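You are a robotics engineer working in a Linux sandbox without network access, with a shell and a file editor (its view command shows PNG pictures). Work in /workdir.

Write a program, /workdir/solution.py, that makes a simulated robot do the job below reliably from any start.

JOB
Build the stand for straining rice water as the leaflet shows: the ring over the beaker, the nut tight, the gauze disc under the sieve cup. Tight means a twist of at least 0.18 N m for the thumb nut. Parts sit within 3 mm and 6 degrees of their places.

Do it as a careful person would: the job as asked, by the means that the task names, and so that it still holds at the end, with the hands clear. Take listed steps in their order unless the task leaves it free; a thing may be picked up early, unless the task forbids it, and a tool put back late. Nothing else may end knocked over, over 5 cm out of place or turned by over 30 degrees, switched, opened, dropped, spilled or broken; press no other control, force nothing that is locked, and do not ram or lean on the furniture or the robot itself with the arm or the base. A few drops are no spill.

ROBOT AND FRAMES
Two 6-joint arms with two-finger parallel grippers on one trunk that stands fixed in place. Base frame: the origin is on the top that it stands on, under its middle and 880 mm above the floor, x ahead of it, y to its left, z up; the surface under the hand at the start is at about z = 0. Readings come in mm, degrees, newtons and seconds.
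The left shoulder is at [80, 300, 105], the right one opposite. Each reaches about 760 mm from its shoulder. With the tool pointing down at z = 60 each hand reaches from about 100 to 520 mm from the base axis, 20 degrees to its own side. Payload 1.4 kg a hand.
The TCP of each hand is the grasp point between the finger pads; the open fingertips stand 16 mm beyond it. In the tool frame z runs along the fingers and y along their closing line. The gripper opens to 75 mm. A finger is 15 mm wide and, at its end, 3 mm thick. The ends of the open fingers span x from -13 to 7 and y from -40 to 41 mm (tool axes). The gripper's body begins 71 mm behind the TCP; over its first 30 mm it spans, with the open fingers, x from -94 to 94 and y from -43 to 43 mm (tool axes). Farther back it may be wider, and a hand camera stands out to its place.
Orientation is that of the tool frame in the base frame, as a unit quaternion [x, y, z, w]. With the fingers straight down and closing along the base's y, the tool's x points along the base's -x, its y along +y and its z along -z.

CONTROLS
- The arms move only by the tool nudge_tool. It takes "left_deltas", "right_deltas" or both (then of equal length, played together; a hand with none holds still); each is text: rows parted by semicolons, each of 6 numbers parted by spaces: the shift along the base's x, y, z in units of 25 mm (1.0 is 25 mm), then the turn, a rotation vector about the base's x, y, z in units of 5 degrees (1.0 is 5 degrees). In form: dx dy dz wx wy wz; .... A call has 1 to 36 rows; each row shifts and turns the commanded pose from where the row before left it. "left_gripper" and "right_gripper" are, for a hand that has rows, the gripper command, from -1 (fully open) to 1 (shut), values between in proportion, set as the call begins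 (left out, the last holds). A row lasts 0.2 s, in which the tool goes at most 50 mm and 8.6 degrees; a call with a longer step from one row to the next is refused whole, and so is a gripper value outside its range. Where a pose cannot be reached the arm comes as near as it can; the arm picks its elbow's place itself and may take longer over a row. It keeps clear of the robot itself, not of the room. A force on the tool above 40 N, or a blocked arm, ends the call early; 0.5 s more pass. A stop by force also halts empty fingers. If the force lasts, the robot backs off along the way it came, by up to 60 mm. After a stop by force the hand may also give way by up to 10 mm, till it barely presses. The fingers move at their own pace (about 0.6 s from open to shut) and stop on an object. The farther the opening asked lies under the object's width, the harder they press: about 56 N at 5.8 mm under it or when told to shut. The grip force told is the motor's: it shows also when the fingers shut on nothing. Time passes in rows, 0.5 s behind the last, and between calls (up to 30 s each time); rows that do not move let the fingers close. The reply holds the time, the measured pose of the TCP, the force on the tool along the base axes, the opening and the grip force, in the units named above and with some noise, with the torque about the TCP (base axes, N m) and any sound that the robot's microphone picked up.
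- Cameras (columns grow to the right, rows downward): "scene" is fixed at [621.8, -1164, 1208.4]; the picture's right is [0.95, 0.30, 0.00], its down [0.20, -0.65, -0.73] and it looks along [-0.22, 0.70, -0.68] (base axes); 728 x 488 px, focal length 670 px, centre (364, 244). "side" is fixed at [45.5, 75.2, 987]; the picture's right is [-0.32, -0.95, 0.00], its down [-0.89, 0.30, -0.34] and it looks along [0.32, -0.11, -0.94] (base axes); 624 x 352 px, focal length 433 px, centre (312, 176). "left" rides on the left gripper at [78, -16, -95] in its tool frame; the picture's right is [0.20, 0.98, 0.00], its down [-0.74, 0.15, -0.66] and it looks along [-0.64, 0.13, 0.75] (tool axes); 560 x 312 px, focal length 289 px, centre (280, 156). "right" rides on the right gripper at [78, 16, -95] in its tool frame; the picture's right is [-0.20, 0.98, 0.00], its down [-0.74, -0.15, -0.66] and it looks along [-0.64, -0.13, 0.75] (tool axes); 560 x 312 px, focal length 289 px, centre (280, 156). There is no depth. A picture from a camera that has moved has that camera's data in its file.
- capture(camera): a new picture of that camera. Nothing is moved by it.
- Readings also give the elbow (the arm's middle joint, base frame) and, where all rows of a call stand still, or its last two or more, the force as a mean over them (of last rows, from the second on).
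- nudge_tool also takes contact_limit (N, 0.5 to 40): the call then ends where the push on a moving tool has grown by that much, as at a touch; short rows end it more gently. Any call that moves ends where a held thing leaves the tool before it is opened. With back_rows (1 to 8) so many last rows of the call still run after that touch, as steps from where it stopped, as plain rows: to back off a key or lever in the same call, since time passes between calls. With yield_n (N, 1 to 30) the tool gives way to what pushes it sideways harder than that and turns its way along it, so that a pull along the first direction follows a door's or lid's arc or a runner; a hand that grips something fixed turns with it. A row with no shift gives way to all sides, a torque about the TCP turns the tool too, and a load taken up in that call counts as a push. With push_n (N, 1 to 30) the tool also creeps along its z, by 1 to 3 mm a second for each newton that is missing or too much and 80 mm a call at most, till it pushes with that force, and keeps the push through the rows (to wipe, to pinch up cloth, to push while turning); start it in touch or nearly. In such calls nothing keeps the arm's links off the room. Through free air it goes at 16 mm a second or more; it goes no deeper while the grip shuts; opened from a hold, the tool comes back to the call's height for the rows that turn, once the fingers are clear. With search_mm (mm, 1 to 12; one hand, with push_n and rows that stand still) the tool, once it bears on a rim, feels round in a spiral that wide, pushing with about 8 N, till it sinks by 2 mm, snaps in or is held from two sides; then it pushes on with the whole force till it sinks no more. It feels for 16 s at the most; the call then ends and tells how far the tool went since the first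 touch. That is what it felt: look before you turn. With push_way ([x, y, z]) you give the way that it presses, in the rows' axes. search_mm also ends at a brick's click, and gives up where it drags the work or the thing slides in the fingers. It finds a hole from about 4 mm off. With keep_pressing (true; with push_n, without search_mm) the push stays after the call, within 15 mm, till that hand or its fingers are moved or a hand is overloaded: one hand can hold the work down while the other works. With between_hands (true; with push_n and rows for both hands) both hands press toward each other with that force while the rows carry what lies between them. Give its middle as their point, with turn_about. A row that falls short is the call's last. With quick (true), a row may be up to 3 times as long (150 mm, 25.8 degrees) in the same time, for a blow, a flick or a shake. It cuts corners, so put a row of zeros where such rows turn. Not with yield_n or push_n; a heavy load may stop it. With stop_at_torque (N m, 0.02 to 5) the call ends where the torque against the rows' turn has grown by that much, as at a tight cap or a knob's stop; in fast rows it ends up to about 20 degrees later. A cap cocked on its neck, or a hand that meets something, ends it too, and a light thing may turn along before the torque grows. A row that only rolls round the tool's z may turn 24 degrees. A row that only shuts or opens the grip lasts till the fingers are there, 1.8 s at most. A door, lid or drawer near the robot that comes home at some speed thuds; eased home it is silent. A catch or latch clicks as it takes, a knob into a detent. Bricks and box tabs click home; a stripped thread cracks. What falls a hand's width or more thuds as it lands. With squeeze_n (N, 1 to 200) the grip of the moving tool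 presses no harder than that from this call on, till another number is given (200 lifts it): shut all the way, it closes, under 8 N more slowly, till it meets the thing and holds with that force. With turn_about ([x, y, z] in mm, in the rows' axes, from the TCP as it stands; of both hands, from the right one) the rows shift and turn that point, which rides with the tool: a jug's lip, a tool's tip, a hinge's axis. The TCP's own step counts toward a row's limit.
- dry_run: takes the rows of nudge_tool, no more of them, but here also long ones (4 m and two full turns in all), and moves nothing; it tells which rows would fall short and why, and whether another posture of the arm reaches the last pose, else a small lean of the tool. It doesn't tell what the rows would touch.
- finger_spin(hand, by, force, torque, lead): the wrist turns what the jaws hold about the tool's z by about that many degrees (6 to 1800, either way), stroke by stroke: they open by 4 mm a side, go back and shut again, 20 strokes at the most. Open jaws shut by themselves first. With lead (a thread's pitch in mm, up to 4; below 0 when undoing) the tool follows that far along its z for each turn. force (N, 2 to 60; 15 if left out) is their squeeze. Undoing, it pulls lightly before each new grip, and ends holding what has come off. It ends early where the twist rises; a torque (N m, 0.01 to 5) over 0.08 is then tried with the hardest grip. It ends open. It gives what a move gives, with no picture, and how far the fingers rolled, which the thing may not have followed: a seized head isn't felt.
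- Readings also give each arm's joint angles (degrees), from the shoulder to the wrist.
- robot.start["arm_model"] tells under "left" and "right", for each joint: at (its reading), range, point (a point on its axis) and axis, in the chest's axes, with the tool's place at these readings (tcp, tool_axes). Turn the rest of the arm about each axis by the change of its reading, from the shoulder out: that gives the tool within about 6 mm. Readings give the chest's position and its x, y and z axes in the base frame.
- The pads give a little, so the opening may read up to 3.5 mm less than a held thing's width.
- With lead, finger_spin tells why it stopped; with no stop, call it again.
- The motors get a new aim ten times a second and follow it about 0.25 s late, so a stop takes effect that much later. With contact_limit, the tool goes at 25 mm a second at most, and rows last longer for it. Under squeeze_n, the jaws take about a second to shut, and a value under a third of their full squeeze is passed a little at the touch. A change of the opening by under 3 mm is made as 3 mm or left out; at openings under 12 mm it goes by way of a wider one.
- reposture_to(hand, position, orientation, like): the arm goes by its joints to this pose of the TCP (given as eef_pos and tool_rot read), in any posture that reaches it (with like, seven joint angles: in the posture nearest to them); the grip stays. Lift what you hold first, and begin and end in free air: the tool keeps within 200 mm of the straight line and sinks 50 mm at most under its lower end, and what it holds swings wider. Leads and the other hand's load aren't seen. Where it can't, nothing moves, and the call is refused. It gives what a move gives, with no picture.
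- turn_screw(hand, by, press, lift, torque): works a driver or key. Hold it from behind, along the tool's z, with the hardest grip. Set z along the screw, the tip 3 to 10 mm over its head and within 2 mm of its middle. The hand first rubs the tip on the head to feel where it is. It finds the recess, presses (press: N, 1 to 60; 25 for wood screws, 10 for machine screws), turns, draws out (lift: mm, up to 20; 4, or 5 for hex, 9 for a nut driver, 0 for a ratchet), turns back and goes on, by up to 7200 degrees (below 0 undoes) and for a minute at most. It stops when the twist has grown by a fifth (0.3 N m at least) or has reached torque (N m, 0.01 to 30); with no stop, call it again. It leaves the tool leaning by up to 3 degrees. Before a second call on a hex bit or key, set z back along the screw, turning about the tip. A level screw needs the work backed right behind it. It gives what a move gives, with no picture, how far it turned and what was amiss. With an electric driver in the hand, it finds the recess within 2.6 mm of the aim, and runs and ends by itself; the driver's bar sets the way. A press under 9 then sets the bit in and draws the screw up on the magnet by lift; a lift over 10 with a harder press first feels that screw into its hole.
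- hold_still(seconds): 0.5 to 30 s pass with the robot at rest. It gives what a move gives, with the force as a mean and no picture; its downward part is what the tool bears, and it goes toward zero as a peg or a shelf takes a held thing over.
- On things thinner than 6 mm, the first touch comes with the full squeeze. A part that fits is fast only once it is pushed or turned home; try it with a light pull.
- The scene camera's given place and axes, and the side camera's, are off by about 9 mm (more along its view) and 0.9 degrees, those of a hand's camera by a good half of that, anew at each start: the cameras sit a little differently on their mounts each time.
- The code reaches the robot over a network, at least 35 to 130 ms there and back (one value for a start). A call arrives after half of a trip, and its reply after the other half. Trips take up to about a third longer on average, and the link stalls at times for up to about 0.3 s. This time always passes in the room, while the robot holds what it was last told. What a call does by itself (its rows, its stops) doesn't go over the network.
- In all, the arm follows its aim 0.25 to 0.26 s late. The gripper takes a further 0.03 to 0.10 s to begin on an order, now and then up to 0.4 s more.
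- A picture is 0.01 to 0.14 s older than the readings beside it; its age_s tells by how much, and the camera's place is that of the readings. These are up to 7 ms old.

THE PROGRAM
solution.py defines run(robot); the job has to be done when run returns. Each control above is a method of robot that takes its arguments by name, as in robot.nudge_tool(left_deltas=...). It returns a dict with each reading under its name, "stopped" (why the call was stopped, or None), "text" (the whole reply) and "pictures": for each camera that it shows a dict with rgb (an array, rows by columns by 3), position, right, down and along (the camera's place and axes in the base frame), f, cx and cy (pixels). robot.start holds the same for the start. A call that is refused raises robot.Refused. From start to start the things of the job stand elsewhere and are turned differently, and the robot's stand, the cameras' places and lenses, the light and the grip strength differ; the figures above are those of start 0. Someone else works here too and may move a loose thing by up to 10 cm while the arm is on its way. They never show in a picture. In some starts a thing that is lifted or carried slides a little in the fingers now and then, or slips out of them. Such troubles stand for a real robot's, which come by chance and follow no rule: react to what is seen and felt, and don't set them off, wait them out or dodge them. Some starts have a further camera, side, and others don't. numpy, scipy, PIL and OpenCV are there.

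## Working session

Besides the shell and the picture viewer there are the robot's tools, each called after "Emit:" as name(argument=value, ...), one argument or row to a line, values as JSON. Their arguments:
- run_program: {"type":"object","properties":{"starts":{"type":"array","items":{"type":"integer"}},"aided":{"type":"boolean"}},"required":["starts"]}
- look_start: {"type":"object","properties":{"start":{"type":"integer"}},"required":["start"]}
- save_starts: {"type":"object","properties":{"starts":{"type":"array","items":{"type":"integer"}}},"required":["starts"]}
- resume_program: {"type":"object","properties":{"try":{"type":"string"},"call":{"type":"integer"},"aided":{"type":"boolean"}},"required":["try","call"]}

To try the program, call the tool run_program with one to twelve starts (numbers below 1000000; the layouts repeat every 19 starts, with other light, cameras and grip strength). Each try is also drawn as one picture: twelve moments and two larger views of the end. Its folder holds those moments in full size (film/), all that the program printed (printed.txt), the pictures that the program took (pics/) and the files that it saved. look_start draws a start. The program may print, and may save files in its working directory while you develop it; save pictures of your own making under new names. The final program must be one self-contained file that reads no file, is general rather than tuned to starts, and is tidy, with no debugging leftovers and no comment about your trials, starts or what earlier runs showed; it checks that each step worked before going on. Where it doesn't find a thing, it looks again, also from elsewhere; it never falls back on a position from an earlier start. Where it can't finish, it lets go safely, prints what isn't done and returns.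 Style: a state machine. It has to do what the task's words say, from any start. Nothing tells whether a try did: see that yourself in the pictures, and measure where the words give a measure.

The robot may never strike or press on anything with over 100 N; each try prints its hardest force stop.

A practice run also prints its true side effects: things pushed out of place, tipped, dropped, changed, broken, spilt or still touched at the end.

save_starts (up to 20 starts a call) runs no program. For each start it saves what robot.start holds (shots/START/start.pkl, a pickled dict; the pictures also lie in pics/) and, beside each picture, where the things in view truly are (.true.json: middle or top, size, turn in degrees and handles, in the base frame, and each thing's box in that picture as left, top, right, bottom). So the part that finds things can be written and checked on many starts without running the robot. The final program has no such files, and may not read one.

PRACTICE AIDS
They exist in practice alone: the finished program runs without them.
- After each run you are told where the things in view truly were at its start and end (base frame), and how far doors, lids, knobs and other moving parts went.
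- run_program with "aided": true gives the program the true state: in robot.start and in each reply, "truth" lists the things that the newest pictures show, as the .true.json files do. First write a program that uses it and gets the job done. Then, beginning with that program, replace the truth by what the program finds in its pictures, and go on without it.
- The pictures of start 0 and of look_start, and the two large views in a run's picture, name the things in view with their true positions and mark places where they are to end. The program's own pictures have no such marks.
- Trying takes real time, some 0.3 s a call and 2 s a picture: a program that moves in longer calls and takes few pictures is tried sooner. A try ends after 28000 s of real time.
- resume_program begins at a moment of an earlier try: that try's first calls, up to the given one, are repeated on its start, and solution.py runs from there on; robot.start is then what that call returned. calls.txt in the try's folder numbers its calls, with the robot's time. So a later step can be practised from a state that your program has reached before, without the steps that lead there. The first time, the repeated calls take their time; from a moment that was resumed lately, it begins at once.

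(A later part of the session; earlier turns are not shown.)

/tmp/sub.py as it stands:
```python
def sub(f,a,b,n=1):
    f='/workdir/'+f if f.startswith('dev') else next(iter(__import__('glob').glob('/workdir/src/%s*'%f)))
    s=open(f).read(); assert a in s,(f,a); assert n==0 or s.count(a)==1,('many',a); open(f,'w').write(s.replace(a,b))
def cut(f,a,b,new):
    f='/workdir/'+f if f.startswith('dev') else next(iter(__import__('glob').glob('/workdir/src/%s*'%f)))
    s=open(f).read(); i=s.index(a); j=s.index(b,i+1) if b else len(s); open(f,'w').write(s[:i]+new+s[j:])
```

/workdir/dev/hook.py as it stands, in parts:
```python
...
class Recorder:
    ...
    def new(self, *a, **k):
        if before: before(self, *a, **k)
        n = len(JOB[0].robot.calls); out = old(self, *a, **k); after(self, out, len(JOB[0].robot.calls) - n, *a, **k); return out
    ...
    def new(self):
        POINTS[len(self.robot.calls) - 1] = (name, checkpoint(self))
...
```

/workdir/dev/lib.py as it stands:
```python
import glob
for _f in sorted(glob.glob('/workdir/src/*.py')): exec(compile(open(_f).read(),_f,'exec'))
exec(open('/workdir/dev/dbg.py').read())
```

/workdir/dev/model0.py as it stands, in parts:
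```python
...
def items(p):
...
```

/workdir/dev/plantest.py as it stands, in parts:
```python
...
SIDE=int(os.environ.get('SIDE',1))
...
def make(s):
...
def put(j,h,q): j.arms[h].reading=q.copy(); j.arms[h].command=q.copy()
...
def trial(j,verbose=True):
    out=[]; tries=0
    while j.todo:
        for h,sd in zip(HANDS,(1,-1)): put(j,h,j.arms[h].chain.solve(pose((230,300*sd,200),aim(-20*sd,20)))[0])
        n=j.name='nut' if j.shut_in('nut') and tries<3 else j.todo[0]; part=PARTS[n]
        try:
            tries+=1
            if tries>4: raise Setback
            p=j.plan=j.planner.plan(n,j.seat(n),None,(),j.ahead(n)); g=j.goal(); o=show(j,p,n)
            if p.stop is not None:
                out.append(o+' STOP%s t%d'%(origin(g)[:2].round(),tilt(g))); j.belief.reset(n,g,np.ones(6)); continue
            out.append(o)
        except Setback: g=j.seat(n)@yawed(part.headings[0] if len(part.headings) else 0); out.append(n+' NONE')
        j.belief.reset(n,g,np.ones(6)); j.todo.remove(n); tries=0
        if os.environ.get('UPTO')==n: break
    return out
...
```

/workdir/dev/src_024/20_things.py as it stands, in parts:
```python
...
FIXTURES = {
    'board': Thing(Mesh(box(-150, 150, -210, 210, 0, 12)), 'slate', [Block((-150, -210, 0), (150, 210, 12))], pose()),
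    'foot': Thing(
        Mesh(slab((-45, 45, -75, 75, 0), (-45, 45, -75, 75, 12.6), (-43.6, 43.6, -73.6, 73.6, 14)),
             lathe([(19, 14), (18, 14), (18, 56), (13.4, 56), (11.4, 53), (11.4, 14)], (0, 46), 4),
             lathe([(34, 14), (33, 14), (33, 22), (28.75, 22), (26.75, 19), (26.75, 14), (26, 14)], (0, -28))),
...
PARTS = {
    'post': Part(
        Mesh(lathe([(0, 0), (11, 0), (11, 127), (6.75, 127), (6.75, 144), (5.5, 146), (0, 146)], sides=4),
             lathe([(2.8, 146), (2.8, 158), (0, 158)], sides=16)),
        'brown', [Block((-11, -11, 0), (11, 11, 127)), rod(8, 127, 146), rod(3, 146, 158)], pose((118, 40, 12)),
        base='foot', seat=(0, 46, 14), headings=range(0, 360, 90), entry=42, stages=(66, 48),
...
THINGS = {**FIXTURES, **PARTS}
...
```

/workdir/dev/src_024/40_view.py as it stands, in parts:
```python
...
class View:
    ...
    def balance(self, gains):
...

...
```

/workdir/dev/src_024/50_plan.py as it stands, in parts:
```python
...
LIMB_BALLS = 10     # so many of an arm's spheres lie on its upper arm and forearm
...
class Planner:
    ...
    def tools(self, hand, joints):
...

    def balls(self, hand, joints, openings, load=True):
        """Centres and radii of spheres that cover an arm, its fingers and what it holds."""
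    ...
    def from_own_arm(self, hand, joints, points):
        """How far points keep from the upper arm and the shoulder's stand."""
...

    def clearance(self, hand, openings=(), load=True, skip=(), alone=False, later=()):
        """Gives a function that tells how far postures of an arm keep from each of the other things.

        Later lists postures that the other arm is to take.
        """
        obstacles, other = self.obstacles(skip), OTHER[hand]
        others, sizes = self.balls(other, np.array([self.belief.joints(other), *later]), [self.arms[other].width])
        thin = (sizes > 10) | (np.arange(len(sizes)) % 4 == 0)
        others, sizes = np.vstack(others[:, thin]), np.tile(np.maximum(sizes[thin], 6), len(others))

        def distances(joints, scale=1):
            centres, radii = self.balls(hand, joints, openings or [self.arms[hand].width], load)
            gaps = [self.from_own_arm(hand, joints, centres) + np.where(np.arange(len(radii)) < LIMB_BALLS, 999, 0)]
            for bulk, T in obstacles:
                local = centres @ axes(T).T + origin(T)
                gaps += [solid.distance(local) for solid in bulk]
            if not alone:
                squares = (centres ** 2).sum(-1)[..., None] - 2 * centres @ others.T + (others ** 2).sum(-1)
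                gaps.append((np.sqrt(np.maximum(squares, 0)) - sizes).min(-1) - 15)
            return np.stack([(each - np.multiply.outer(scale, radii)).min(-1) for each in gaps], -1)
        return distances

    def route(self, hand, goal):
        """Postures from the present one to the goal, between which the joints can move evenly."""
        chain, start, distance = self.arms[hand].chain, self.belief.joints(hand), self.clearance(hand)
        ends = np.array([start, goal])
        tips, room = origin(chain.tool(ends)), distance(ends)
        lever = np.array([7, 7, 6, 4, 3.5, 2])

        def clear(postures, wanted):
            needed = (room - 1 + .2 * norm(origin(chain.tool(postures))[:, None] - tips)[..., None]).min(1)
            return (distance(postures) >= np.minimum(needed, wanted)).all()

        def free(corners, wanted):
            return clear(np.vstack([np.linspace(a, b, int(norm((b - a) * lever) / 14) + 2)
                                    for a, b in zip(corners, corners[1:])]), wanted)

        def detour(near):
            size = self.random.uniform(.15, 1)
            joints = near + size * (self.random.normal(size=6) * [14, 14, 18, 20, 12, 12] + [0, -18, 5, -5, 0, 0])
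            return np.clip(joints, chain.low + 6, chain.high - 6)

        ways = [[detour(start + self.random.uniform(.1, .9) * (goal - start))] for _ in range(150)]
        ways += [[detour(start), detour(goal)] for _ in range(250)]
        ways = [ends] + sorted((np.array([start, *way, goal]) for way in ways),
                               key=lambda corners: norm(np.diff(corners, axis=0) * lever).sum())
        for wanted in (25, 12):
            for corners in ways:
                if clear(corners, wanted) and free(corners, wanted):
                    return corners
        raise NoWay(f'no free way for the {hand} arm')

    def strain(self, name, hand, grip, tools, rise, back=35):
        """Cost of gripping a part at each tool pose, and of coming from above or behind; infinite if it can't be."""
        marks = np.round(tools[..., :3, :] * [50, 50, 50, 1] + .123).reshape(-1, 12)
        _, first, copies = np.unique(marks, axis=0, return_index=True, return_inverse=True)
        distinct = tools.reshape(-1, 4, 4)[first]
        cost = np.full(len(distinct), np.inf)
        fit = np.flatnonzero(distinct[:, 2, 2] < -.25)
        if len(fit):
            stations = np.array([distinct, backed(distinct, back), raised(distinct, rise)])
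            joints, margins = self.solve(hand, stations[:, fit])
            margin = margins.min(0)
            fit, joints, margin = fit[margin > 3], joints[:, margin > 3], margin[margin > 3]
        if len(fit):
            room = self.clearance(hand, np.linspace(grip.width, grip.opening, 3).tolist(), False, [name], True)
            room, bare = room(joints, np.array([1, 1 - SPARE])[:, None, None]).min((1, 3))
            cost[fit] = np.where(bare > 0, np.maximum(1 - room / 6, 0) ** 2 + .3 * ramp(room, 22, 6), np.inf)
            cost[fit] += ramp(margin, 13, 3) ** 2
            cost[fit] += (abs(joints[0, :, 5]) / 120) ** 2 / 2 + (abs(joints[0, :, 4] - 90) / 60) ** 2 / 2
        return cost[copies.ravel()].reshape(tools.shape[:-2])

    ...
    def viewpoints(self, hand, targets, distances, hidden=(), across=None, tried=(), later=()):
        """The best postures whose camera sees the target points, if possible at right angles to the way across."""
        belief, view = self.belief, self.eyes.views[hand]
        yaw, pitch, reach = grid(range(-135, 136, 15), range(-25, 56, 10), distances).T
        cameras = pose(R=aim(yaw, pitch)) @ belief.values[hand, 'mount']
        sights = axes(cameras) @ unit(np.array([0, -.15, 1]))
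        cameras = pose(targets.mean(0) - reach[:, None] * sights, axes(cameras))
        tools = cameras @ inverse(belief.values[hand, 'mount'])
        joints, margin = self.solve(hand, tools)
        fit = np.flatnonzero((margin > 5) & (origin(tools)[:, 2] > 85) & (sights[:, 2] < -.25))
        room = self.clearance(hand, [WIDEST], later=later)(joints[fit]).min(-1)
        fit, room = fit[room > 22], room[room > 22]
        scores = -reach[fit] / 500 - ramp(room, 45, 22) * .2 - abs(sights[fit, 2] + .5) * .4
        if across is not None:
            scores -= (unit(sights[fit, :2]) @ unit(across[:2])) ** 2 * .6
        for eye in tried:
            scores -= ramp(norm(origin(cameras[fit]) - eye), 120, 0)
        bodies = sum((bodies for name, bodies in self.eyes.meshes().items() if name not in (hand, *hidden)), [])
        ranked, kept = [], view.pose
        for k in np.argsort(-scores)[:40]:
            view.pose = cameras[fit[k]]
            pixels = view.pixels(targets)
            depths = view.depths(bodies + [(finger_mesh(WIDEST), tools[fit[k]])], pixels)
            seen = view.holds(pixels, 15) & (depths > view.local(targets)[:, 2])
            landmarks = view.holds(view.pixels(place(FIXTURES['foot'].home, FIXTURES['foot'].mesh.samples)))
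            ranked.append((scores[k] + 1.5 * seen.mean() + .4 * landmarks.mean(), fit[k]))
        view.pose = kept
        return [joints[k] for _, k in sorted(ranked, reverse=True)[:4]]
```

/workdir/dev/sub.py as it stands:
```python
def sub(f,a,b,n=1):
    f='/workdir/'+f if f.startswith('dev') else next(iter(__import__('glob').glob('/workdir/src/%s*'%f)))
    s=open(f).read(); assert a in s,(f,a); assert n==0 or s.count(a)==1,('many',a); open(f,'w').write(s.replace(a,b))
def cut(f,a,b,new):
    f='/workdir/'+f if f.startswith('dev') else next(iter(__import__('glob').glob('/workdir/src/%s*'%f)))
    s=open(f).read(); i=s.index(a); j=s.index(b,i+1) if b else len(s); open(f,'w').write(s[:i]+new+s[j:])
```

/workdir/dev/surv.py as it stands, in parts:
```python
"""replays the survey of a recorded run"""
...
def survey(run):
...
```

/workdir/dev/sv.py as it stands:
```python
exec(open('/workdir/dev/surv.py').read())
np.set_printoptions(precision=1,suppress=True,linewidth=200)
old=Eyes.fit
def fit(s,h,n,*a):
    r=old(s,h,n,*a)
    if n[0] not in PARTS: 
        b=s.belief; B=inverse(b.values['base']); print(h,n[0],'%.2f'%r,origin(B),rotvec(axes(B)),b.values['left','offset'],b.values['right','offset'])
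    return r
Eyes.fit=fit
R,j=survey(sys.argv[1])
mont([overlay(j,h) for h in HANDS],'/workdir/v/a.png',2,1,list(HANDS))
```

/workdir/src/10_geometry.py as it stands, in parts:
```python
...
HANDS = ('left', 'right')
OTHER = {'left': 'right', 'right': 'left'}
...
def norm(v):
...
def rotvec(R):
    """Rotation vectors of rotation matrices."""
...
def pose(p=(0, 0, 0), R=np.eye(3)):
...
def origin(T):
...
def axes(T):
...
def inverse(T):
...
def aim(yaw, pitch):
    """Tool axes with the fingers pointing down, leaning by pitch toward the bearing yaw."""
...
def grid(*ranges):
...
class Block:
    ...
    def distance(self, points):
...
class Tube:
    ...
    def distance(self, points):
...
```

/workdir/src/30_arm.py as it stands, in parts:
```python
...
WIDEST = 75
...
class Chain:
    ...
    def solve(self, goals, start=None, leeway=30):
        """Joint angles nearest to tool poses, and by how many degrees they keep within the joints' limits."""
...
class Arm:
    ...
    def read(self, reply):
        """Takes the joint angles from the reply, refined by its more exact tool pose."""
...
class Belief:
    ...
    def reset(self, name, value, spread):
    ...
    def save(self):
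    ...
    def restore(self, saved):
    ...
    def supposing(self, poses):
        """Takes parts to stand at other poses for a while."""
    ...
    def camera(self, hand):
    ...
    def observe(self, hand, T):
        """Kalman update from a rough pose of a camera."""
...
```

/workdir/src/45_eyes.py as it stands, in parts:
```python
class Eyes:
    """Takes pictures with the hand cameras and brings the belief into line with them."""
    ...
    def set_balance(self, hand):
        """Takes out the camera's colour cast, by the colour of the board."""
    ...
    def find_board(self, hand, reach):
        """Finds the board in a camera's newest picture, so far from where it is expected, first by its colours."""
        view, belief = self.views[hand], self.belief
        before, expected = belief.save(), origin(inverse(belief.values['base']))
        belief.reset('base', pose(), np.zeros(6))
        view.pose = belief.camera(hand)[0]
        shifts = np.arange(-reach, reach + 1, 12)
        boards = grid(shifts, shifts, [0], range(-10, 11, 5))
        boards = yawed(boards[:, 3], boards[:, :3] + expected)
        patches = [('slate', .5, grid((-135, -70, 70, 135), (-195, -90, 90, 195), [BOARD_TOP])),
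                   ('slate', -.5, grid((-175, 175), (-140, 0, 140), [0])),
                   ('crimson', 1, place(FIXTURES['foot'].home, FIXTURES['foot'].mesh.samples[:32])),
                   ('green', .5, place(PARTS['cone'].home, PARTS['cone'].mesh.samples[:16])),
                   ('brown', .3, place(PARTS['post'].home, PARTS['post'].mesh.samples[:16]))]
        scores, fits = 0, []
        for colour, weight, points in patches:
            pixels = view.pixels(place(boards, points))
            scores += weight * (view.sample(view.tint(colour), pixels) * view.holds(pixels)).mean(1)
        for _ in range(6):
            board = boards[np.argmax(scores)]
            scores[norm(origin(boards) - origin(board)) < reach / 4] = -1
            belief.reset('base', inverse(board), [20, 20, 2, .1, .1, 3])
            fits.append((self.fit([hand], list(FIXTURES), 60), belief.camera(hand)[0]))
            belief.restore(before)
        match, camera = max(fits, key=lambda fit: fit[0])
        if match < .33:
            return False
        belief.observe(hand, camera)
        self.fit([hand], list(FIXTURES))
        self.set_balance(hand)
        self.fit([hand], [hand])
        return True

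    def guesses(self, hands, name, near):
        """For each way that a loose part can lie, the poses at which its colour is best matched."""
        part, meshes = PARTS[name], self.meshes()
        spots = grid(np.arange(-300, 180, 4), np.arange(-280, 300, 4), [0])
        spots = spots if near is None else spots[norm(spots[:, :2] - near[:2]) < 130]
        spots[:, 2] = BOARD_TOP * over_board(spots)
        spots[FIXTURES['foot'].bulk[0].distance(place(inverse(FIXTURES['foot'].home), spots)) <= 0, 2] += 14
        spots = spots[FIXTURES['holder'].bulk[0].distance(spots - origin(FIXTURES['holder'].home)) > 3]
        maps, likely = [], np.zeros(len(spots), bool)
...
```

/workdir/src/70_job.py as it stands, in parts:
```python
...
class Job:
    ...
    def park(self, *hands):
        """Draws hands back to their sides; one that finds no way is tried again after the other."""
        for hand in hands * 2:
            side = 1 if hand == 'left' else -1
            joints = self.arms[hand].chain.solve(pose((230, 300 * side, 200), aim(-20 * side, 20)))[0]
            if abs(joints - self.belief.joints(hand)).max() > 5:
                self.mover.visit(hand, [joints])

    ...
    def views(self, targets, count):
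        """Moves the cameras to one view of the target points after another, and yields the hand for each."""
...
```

```bash
cd /workdir && for r in 024_start3 024_start9 020_start15; do python3 dev/sv.py $r | head -22 | cut -c1-75 | awk '{printf "%s ", $0; if (NR%2==0) print ""}'; cp v/a.png v/s_$r.png; done; python3 - <<'EOF'
from PIL import Image
ims=[Image.open('/workdir/v/s_%s.png'%r) for r in ('024_start3','024_start9','020_start15')]
o=Image.new('RGB',(ims[0].width,sum(i.height for i in ims)))
for k,i in enumerate(ims): o.paste(i,(0,k*i.height))
o.save('/workdir/v/a.png')
EOF
```

```text
['left'] board 0.22 [395.3   9.9  -0.4] [-0.   0.   1.3] [ 0.2 -0.1 -0.5  1 ['left'] board 0.13 [425.8  -0.9  -0.3] [-0.  0. 11.] [-0.1  0.1 -0.6  0.3  
['left'] board 0.11 [400.7  30.7   0.1] [  0.    0.  -10.6] [-0.1 -0.   0.1 ['left'] board 0.12 [382.3  22.4   0.2] [  0.    0.  -10.7] [ 0.3 -0.2  0.4 
['left'] board 0.08 [474.7  17.7  -0.1] [ -0.    0.  -12.3] [-0.  -0.1  0.2 ['left'] board 0.10 [469.2 -35.8  -0.1] [ 0.  -0.  10.5] [-0.2 -0.  -0.6 -1 
['right'] board 0.35 [398.8 -11.2  -0.4] [ 0.   0.  -1.1] [0. 0. 0. 0. 0. 0 ['right'] board 0.34 [408.6 -23.7  -0.3] [ 0.   0.  -4.4] [0. 0. 0. 0. 0. 0 
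['right'] board 0.09 [453.3 -77.7  -0.3] [0.  0.  9.8] [0. 0. 0. 0. 0. 0.]  ['right'] board 0.10 [ 396.7 -109.8    0.4] [-0.  -0.  -4.1] [0. 0. 0. 0. 0 
['right'] board 0.33 [396.5  -8.3  -0.2] [ 0.   0.  -2.6] [0. 0. 0. 0. 0. 0 ['right'] board 0.35 [380.3   3.1  -0.3] [0.  0.  3.7] [0. 0. 0. 0. 0. 0.]  
['right'] board 0.34 [393.7  -9.4  -0.3] [ 0.  0. -0.] [ 0.  0.  0. -0.  0. ['right'] right 0.43 [386.3  -8.    0.1] [ 0.  0. -0.] [ 0.  0. -0.  0.  0. 
['left'] board 0.23 [403.2  17.8  -0.3] [-0.   0.   5.2] [-0.1  0.1 -0.4  1 ['left'] board 0.12 [393.2  20.9   0.6] [ 0.  -0.  -9.2] [ 0.1  0.   0.6 -1 
['left'] board 0.23 [390.2   9.4  -0.3] [-0.   0.   1.8] [ 0.1 -0.  -0.3  1 ['left'] board 0.21 [386.6   4.2  -0.4] [ 0.  -0.  -1.5] [ 0.2 -0.1 -0.5  1 
['left'] board 0.22 [417.4  25.5  -0.4] [-0.   0.   9.2] [-0.4  0.3 -0.5  1 ['left'] board 0.22 [382.1   2.2  -0.3] [ 0.   0.  -2.2] [ 0.4 -0.2 -0.4  1 
['left'] board 0.22 [397.9  10.   -0.4] [-0.   0.   1.8] [ 0.1  0.  -0.5  1 ['left'] board 0.21 [383.5   1.9  -0.4] [ 0.  0. -2.] [ 0.3 -0.2 -0.5  1.5  
['left'] board 0.23 [334.5  23.5  -0.4] [-0.   0.  -6.5] [ 0.3  0.  -0.3  1 ['left'] board 0.33 [335.6   0.7   0. ] [ 0.  -0.   0.5] [ 0.   0.5  0.3  0 
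['left'] board 0.18 [422.4  -8.4  -0.2] [-0.   0.  -2.9] [ 0.1 -0.4 -1.3 -3 ['left'] board 0.12 [385.8  18.5  -0.3] [ -0.   0. -10.] [-0.1 -0.5 -1.3 -1 
['left'] board 0.18 [303.8  38.5   0.2] [-0. -0. -7.] [ 0.4  0.3  1.   1.6  ['left'] board 0.32 [316.2  -6.1   0.1] [ 0.  -0.  -3.3] [ 0.7  0.2  0.5  0 
['right'] board 0.33 [350.3 -11.3  -0. ] [ 0.  -0.  -3.8] [0. 0. 0. 0. 0. 0 ['right'] board 0.32 [323.   -1.7   0.1] [-0.  -0.   3.5] [0. 0. 0. 0. 0. 0 
['right'] board 0.12 [342.9  51.    0.5] [-0.  -0.  -5.6] [0. 0. 0. 0. 0. 0 ['right'] board 0.09 [372.7 -51.1  -0.4] [-0.   0.  -3.8] [0. 0. 0. 0. 0. 0 
['right'] board 0.21 [378.8  32.9  -0.1] [-0.  -0.  -4.1] [0. 0. 0. 0. 0. 0 ['right'] board 0.12 [312.   37.3   0.3] [-0.  -0.  -8.4] [0. 0. 0. 0. 0. 0 
['right'] board 0.33 [336.9  -5.6  -0. ] [ 0.  -0.  -0.2] [-0. -0. -0. -0.  ['right'] right 0.47 [332.8  -5.4  -0.1] [ 0.  -0.  -0.2] [-0. -0. -0. -0.  
['left'] board 0.24 [333.4  26.4  -0.6] [-0.   0.  -6.8] [ 0.3 -0.  -0.4  2 ['left'] board 0.33 [337.4   3.    0. ] [ 0.  -0.   1.9] [ 0.   0.3  0.4  0 
['left'] board 0.32 [350.1   8.    0. ] [-0.  -0.   5.3] [-0.2  0.4  0.4  0 ['left'] board 0.20 [361.9  19.   -0.5] [-0.   0.  -7.5] [ 0.2 -0.3 -0.8  0 
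['left'] board 0.28 [344.2   5.1  -0.2] [ 0.  -0.  -1.1] [ 0.   0.3 -0.   0 ['left'] board 0.29 [353.6   4.4  -0.1] [ 0.  -0.   2.7] [-0.2  0.4  0.1 -0 
['left'] board 0.24 [331.1  25.   -0.6] [-0.   0.  -6.8] [ 0.3 -0.  -0.5  2 ['left'] board 0.32 [327.7  -1.7   0. ] [ 0.  -0.  -0.8] [ 0.2  0.3  0.4  0 
['left'] board 0.43 [393.   46.4   0.2] [ 0.   0.  -1.5] [ 0.1 -0.4 -0.3 -1 ['left'] board 0.43 [410.2  57.6   0.1] [-0.   0.   3.4] [-0.3  0.  -0.4 -2 
['left'] board 0.21 [355.8  64.8  -0.3] [ -0.   0. -10.] [ 0.3 -0.5 -0.5  1 ['left'] board 0.12 [ 354.4 -194.3   -0.1] [-0.   0.   0.3] [ 0.1 -0.1 -0.2 
['left'] board 0.44 [386.6  39.2   0.1] [ 0.   0.  -3.4] [ 0.5 -0.4 -0.3 -1 ['left'] board 0.11 [ 301.8 -195.8    0.2] [  0.   -0.  -10.6] [ 0.   0.    
['left'] board 0.43 [398.8  49.7   0.1] [ 0.   0.  -0.2] [-0.1 -0.2 -0.3 -1 ['left'] left 0.47 [395.2  46.1   0.3] [ 0.   0.  -0.2] [-0.1 -0.1 -0.  -2. 
['right'] board 0.13 [420.2  71.4   0.7] [-0.   0.   9.9] [-0.1 -0.1 -0.  - ['right'] board 0.13 [443.1  65.   -0.1] [0.  0.  3.1] [-0.1 -0.1 -0.  -2.  
['right'] board 0.29 [396.1  30.6   0.6] [-0.  -0.  -5.1] [-0.1 -0.1 -0.  - ['right'] board 0.08 [439.1  -4.    0.3] [ 0.  -0.  11.1] [-0.1 -0.1 -0.  - 
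['right'] board 0.13 [411.9  45.5   0.5] [ 0.  -0.   8.5] [-0.1 -0.1 -0.  - ['right'] board 0.29 [402.2  36.8   0.3] [ 0.  -0.  -5.6] [-0.1 -0.1 -0.  - 
['right'] board 0.11 [404.5  60.6   0.6] [-0.  -0.   8.2] [-0.1 -0.1 -0.  - ['right'] board 0.28 [393.6  48.6   0.6] [ 0.  -0.  -4.9] [-0.1 -0.1 -0.  - 
['right'] board 0.15 [446.8  71.2  -0.1] [0.  0.  2.6] [-0.1 -0.1 -0.  -2.  ['right'] board 0.13 [425.   52.8   0.7] [ 0.  -0.   2.4] [-0.1 -0.1 -0.  - 
['right'] board 0.16 [421.   84.1  -0. ] [ 0.  -0.  -5.1] [-0.1 -0.1 -0.  - ['right'] board 0.16 [419.9  42.6   0.5] [-0.  -0.  -5.8] [-0.1 -0.1 -0.  - 
['right'] board 0.22 [390.5  56.6   0.6] [-0.  -0.   5.1] [-0.1 -0.1 -0.  - ['right'] board 0.28 [393.5  48.5   0.6] [ 0.  -0.  -4.9] [-0.1 -0.1 -0.  - 
```

View /workdir/v/a.png

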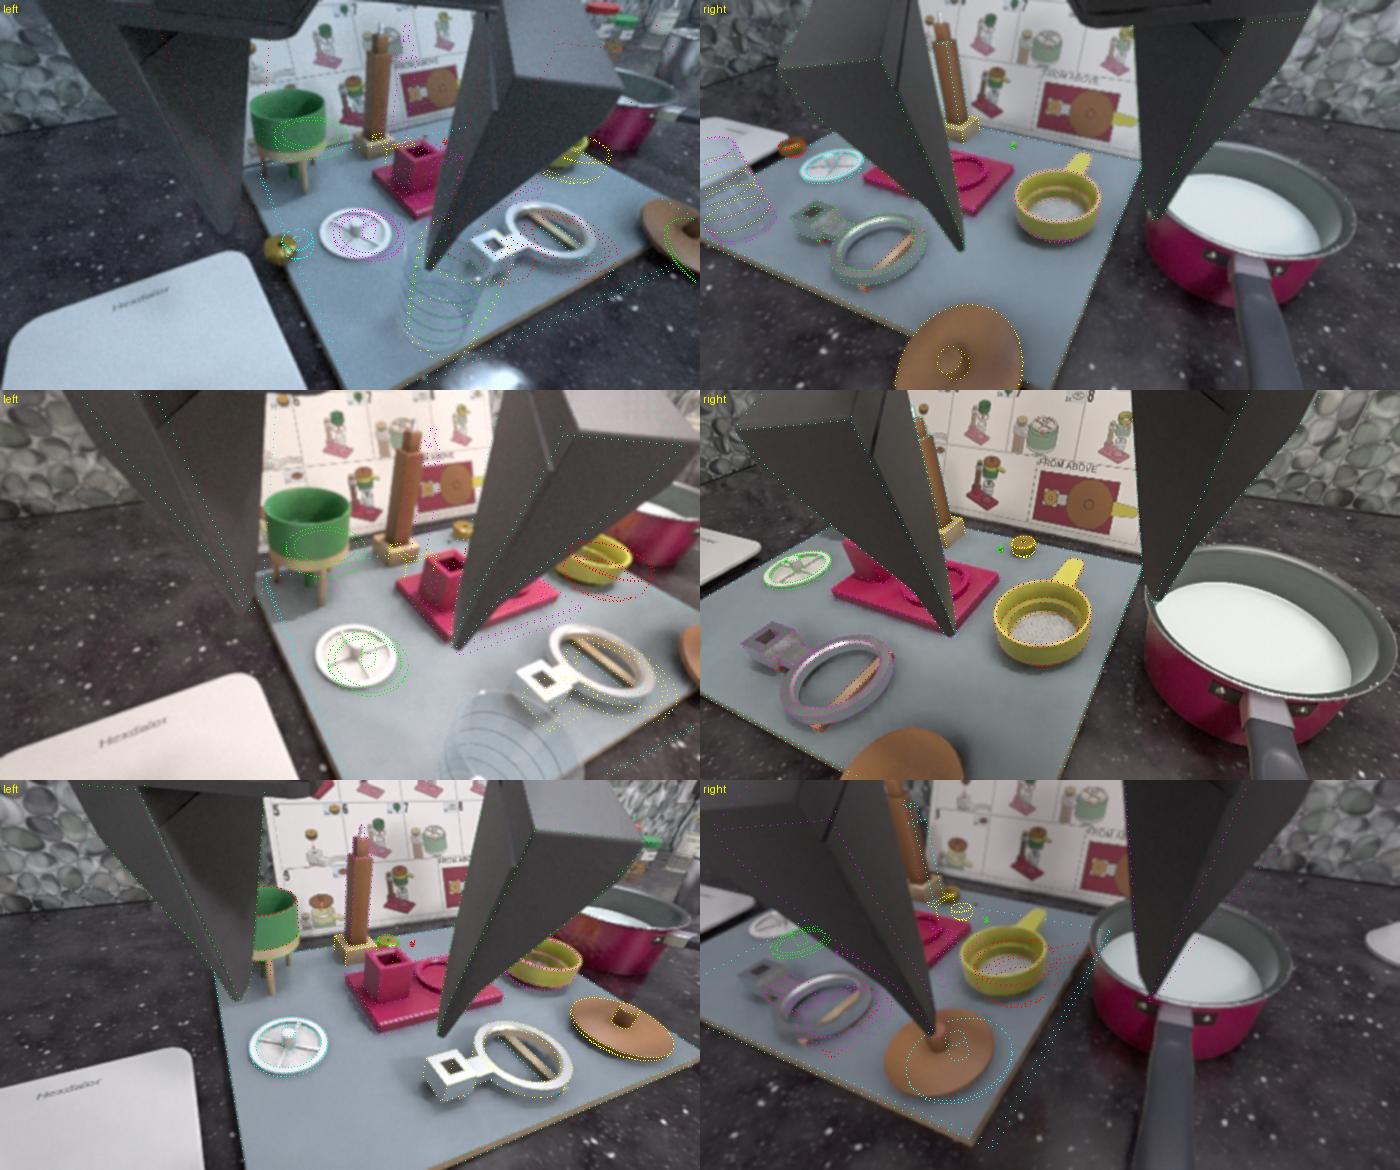

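```bash
cd /workdir && python3 - <<'EOF'
exec(open('/workdir/dev/sub.py').read())
cut('45','        for _ in range(6):\n            board = boards','    def guesses','''        landmarks = [name for name, thing in THINGS.items() if thing.home is not None]
        for _ in range(6):
            board = boards[np.argmax(scores)]
            scores[norm(origin(boards) - origin(board)) < reach / 4] = -1
            belief.reset('base', inverse(board), [20, 20, 2, .1, .1, 3])
            with belief.supposing({name: PARTS[name].home for name in landmarks if name in PARTS}):
                self.fit([hand], landmarks, 60)
                self.set_balance(hand)
                fits.append((self.fit([hand], landmarks), belief.camera(hand)[0], self.gains[hand]))
            belief.restore(before)
        match, camera, self.gains[hand] = max(fits, key=lambda fit: fit[0])
        view.balance(self.gains[hand])
        if match < .28:
            return False
        belief.observe(hand, camera)
        self.fit([hand], list(FIXTURES))
        self.fit([hand], [hand])
        return True

''')
sub('45','''        view, belief = self.views[hand], self.belief
        before, expected''','''        view, belief = self.views[hand], self.belief
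        self.fit([hand], [hand])
        before, expected''')
sub('45','''        self.fit([hand], list(FIXTURES))
        self.fit([hand], [hand])
''','''        self.fit([hand], list(FIXTURES))
''')
EOF
cat > dev/sv2.py <<'EOF'
exec(open('/workdir/dev/surv.py').read())
old=Eyes.fit; L=[]
def fit(s,h,n,*a):
    r=old(s,h,n,*a)
    if len(n)>6 and not a: L.append('%.2f'%r)
    if n==[h[0]]: L.append(h[0][0]+'(%.2f)'%r)
    return r
Eyes.fit=fit; Eyes.search=lambda *a:None
for run in sum((sorted(glob.glob('/workdir/runs/%s_*'%a)) for a in sys.argv[1:]),[]):
    t=time.time(); R,j=survey(run); B=inverse(j.belief.values['base']); print(run[-11:],' '.join(L[:21]),origin(B)[:2].round(),'%.1f %.0fs'%(rotvec(axes(B))[2],time.time()-t)); L.clear()
EOF
(python3 dev/sv2.py 021 023 019 > /tmp/a.txt & python3 dev/sv2.py 024 020 > /tmp/b.txt; wait); cat /tmp/a.txt /tmp/b.txt
```

```text
/021_start1 l(0.47) 0.46 0.46 0.24 0.14 0.46 0.12 r(0.45) 0.50 0.50 0.50 0.50 0.50 0.50 [398.  -4.] -0.5 14s
021_start18 l(0.41) 0.49 0.49 0.49 0.29 0.10 0.18 r(0.48) 0.53 0.53 0.53 0.53 0.53 0.53 [392. -53.] -0.2 17s
/021_start2 l(0.54) 0.56 0.56 0.56 0.56 0.13 0.16 r(0.44) 0.51 0.36 0.33 0.50 0.51 0.51 [336. -53.] 0.6 14s
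/021_start4 l(0.50) 0.53 0.18 0.14 0.53 0.14 0.14 r(0.49) 0.48 0.48 0.27 0.48 0.48 0.27 [383.  -0.] 0.9 11s
023_start16 l(0.40) 0.50 0.43 0.50 0.17 0.22 0.29 r(0.51) 0.49 0.49 0.25 0.49 0.19 0.21 [385.  -5.] -0.0 15s
023_start18 l(0.42) 0.48 0.48 0.29 0.17 0.09 0.17 r(0.44) 0.53 0.53 0.53 0.53 0.53 0.53 [393. -52.] -0.1 21s
/023_start2 l(0.54) 0.56 0.56 0.40 0.47 0.20 0.19 r(0.45) 0.51 0.51 0.51 0.20 0.35 0.51 [336. -53.] 0.7 18s
/023_start4 l(0.50) 0.53 0.18 0.14 0.53 0.14 0.14 r(0.49) 0.47 0.47 0.25 0.47 0.29 0.47 [383.   0.] 0.9 21s
/019_start0 l(0.45) 0.47 0.28 0.47 0.20 0.47 0.47 r(0.39) 0.42 0.42 0.42 0.42 0.42 0.42 [393.  -5.] -0.3 7s
/019_start1 l(0.46) 0.46 0.46 0.25 0.12 0.46 0.11 r(0.45) 0.50 0.50 0.50 0.50 0.50 0.50 [398.  -5.] -0.5 5s
/019_start2 l(0.54) 0.56 0.56 0.56 0.26 0.30 0.31 r(0.44) 0.52 0.37 0.23 0.52 0.51 0.52 [336. -53.] 0.7 5s
/019_start5 l(0.53) 0.54 0.31 0.33 0.34 0.17 0.19 r(0.48) 0.42 0.42 0.42 0.37 0.42 0.41 [394.  45.] -0.3 5s
024_start11 l(0.53) 0.54 0.54 0.39 0.54 0.30 0.17 r(0.46) 0.22 0.22 0.37 0.18 0.37 0.37 [388.  98.] 1.3 11s
/024_start3 l(0.30) 0.46 0.33 0.16 0.15 0.46 0.15 r(0.40) 0.42 0.42 0.40 0.42 0.41 0.42 [385.  -4.] 0.5 15s
/024_start4 l(0.50) 0.53 0.18 0.14 0.53 0.13 0.14 r(0.49) 0.48 0.48 0.48 0.32 0.48 0.24 [383.   0.] 1.0 12s
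/024_start5 l(0.54) 0.55 0.34 0.36 0.23 0.19 0.25 r(0.46) 0.41 0.41 0.41 0.41 0.33 0.41 [394.  45.] -0.3 15s
/024_start7 l(0.45) 0.51 0.51 0.51 0.51 0.19 0.24 r(0.39) 0.45 0.45 0.20 0.45 0.45 0.45 [331. -55.] -0.7 14s
/024_start9 l(0.40) 0.41 0.42 0.13 0.14 0.19 0.22 r(0.43) 0.47 0.47 0.47 0.47 0.47 0.47 [333.  -5.] 0.1 15s
/020_start1 l(0.46) 0.46 0.46 0.23 0.20 0.46 0.12 r(0.46) 0.50 0.50 0.50 0.23 0.50 0.50 [398.  -5.] -0.5 11s
020_start15 l(0.47) 0.51 0.35 0.51 0.11 0.51 0.09 r(0.38) 0.29 0.24 0.32 0.29 0.32 0.14 [389.  41.] -1.6 16s
020_start18 l(0.42) 0.49 0.49 0.27 0.49 0.10 0.15 r(0.47) 0.53 0.53 0.53 0.53 0.53 0.39 [393. -52.] -0.1 16s
/020_start4 l(0.50) 0.53 0.18 0.14 0.14 0.53 0.13 r(0.49) 0.47 0.47 0.23 0.47 0.47 0.47 [383.  -0.] 1.0 11s
```

```bash
cd /workdir && export OMP_NUM_THREADS=1 OPENBLAS_NUM_THREADS=1 && python3 - <<'EOF'
exec(open('/workdir/dev/sub.py').read())
sub('45','if match < .28:','if match < .35:')
cut('50','    def clearance','    def route','''    def clearance(self, hand, openings=(), load=True, skip=(), beside=None, coarse=False):
        """Gives a function that tells how far postures of an arm keep from each of the other things.

        Beside lists the postures of the other arm, if not its present one; coarse heeds only the arms' thick parts.
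        """
        obstacles, other = self.obstacles(skip), OTHER[hand]
        beside = np.reshape([self.belief.joints(other)] if beside is None else beside, (-1, 6))
        others, sizes = self.balls(other, beside, [self.arms[other].width])
        chosen = (sizes > 15) | (np.arange(len(sizes)) % 4 == 0) & (not coarse)
        others, sizes = others[:, chosen].reshape(-1, 3), np.tile(np.maximum(sizes[chosen], 6), len(others))

        def distances(joints, scale=1):
            centres, radii = self.balls(hand, joints, openings or [self.arms[hand].width], load)
            gaps = [self.from_own_arm(hand, joints, centres) + np.where(np.arange(len(radii)) < LIMB_BALLS, 999, 0)]
            for bulk, T in obstacles:
                local = centres @ axes(T).T + origin(T)
                gaps += [solid.distance(local) for solid in bulk]
            gaps = [(each - np.multiply.outer(scale, radii)).min(-1) for each in gaps]
            if coarse:
                centres, radii = centres[..., radii > 15, :], radii[radii > 15]
            squares = (centres ** 2).sum(-1)[..., None] - 2 * centres @ others.T + (others ** 2).sum(-1)
            apart = (np.sqrt(np.maximum(squares, 0)) - sizes - radii[:, None]).min((-1, -2), initial=999)
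            return np.stack(np.broadcast_arrays(*gaps, apart - (45 if coarse else 25)), -1)
        return distances

    def resting(self, hand):
        """The posture in which an arm is folded and swung as far out of the way as its surroundings allow."""
        postures = np.tile([0., -32, 110, 78, 90, 0], (13, 1))
        postures[:, 0] = np.linspace(45, -15, 13) * SIDE[hand]
        room = self.clearance(hand, [WIDEST], False, PARTS, beside=[])(postures).min(-1)
        return postures[np.argmax(np.minimum(room, 14))]

''')
sub('50',"""            room = self.clearance(hand, np.linspace(grip.width, grip.opening, 3).tolist(), False, [name], True)
""","""            openings = np.linspace(grip.width, grip.opening, 3).tolist()
            room = self.clearance(hand, openings, False, [name], [self.resting(OTHER[hand])], True)
""")
sub('50',"room = self.clearance(hand, [WIDEST], later=later)(joints[fit]).min(-1)","room = self.clearance(hand, [WIDEST], beside=[belief.joints(OTHER[hand]), *later])(joints[fit]).min(-1)")
sub('70','''            side = 1 if hand == 'left' else -1
            joints = self.arms[hand].chain.solve(pose((230, 300 * side, 200), aim(-20 * side, 20)))[0]
''','''            joints = self.planner.resting(hand)
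''')
sub('dev/plantest.py',"put(j,h,j.arms[h].chain.solve(pose((230,300*sd,200),aim(-20*sd,20)))[0])","put(j,h,j.planner.resting(h))")
EOF
cat > /tmp/t.py <<'EOF'
exec(open('dev/plantest.py').read().split("if __name__")[0])
np.set_printoptions(precision=0,suppress=True,linewidth=200)
for s in (0,2,5,9,11,14,18):
    j,b=make(s)
    for h in HANDS:
        q=j.planner.resting(h); c,r=j.planner.balls(h,q,[75]); room=j.planner.clearance(h,[75],False,PARTS,beside=[])(q)
        print(s,b[:2],h,q,origin(j.planner.tools(h,q)),'inner',((c[10:,1]*SIDE[h]-r[10:]).min()).round(),'xmax',(c[:,0]+r).max().round(),room[:7])
EOF
python3 /tmp/t.py
```

```text
Traceback (most recent call last):
  File "/tmp/t.py", line 6, in <module>
    q=j.planner.resting(h); c,r=j.planner.balls(h,q,[75]); room=j.planner.clearance(h,[75],False,PARTS,beside=[])(q)
  File "/workdir/src/50_plan.py", line 119, in resting
    postures[:, 0] = np.linspace(45, -15, 13) * SIDE[hand]
                                                ~~~~^^^^^^
TypeError: 'int' object is not subscriptable
```

```bash
cd /workdir && export OMP_NUM_THREADS=1 OPENBLAS_NUM_THREADS=1 && sed -i "/^SIDE=int/d" dev/plantest.py && python3 /tmp/t.py
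```

```text
0 [385.  -5.] left [ 45. -32. 110.  78.  90.   0.] [-209.  189.  201.] inner 104.0 xmax -124.0 [ 21. 448. 414. 152. 132. 396. 149.]
0 [385.  -5.] right [-45. -32. 110.  78.  90.   0.] [-209. -411.  201.] inner 287.0 xmax -124.0 [ 21.  78. 154. 483. 606. 396. 123.]
2 [335. -55.] left [ 45. -32. 110.  78.  90.   0.] [-159.  238.  201.] inner 154.0 xmax -74.0 [ 21. 493. 440. 119.  62. 352. 149.]
2 [335. -55.] right [-45. -32. 110.  78.  90.   0.] [-159. -362.  201.] inner 237.0 xmax -74.0 [ 21.  61. 118. 425. 541. 352. 124.]
5 [385.  45.] left [ 45. -32. 110.  78.  90.   0.] [-208.  138.  201.] inner 54.0 xmax -124.0 [ 21. 403. 376. 152. 167. 396. 149.]
5 [385.  45.] right [-45. -32. 110.  78.  90.   0.] [-208. -461.  201.] inner 337.0 xmax -124.0 [ 21.  76. 154. 530. 652. 396. 124.]
9 [335.  -5.] left [ 45. -32. 110.  78.  90.   0.] [-159.  189.  201.] inner 104.0 xmax -74.0 [ 21. 448. 398. 119.  97. 352. 149.]
9 [335.  -5.] right [-45. -32. 110.  78.  90.   0.] [-159. -411.  201.] inner 287.0 xmax -74.0 [ 21.  40. 118. 472. 588. 352. 123.]
11 [385.  95.] left [ 45. -32. 110.  78.  90.   0.] [-208.   89.  201.] inner 4.0 xmax -124.0 [ 21. 360. 340. 152. 203. 396. 149.]
11 [385.  95.] right [-45. -32. 110.  78.  90.   0.] [-208. -511.  201.] inner 387.0 xmax -124.0 [ 21.  76. 154. 575. 699. 396. 124.]
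14 [335.  45.] left [ 45. -32. 110.  78.  90.   0.] [-158.  139.  201.] inner 54.0 xmax -74.0 [ 21. 403. 357. 119. 132. 351. 149.]
14 [335.  45.] right [-45. -32. 110.  78.  90.   0.] [-158. -461.  201.] inner 337.0 xmax -74.0 [ 21.  38. 118. 517. 635. 351. 123.]
18 [385. -55.] left [ 45. -32. 110.  78.  90.   0.] [-208.  238.  201.] inner 154.0 xmax -124.0 [ 21. 493. 455. 152.  95. 396. 149.]
18 [385. -55.] right [-45. -32. 110.  78.  90.   0.] [-208. -362.  201.] inner 237.0 xmax -124.0 [ 21.  90. 154. 437. 560. 396. 124.]
```

```bash
cd /workdir && export OMP_NUM_THREADS=1 OPENBLAS_NUM_THREADS=1 && python3 - <<'EOF'
exec(open('/workdir/dev/sub.py').read())
sub('50',"""        postures = np.tile([0., -32, 110, 78, 90, 0], (13, 1))
        postures[:, 0] = np.linspace(45, -15, 13) * SIDE[hand]
""","""        postures = grid(range(-45, 16, 5), [-32], [110], [78], [90], [0])
""")
EOF
python3 /tmp/t.py | grep left; python3 - <<'EOF'
import json,numpy as np,cv2
from PIL import Image
im=Image.open('/workdir/shots/2/pics/000_scene.png'); print(im.size)
im.crop((380,0,728,240)).resize((1392,960),Image.LANCZOS).save('/workdir/v/a.png')
print(open('/workdir/shots/2/pics/000_scene.json').read()[:600])
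EOF
```

```text
0 [385.  -5.] left [  0. -32. 110.  78.  90.   0.] [-160.  305.  201.] inner 245.0 xmax -101.0 [ 21. 566. 509. 155.  24. 376. 204.]
2 [335. -55.] left [ 15. -32. 110.  78.  90.   0.] [-116.  312.  201.] inner 238.0 xmax -43.0 [ 21. 572. 504. 121.  12. 328. 208.]
5 [385.  45.] left [-15. -32. 110.  78.  90.   0.] [-166.  298.  201.] inner 227.0 xmax -93.0 [ 21. 518. 500. 155.  19. 372. 182.]
9 [335.  -5.] left [  0. -32. 110.  78.  90.   0.] [-110.  305.  201.] inner 245.0 xmax -51.0 [ 21. 564. 502. 122.  24. 332. 203.]
11 [385.  95.] left [-45. -32. 110.  78.  90.   0.] [-208.  321.  201.] inner 197.0 xmax -124.0 [ 21. 454. 464. 152.  30. 396. 124.]
14 [335.  45.] left [-15. -32. 110.  78.  90.   0.] [-116.  298.  201.] inner 227.0 xmax -43.0 [ 21. 510. 489. 121.  18. 327. 182.]
18 [385. -55.] left [ 15. -32. 110.  78.  90.   0.] [-166.  312.  201.] inner 238.0 xmax -93.0 [ 21. 572. 509. 155.  23. 372. 208.]
(728, 488)
{"position": [-69.0, 310.0, 857.6], "right": [-0.7957, -0.6057, 0.0], "down": [-0.4846, 0.6366, -0.5999], "along": [0.3634, -0.4774, -0.8001], "f": 670.4, "cx": 364.0, "cy": 244.0, "age_s": 0.026}
```

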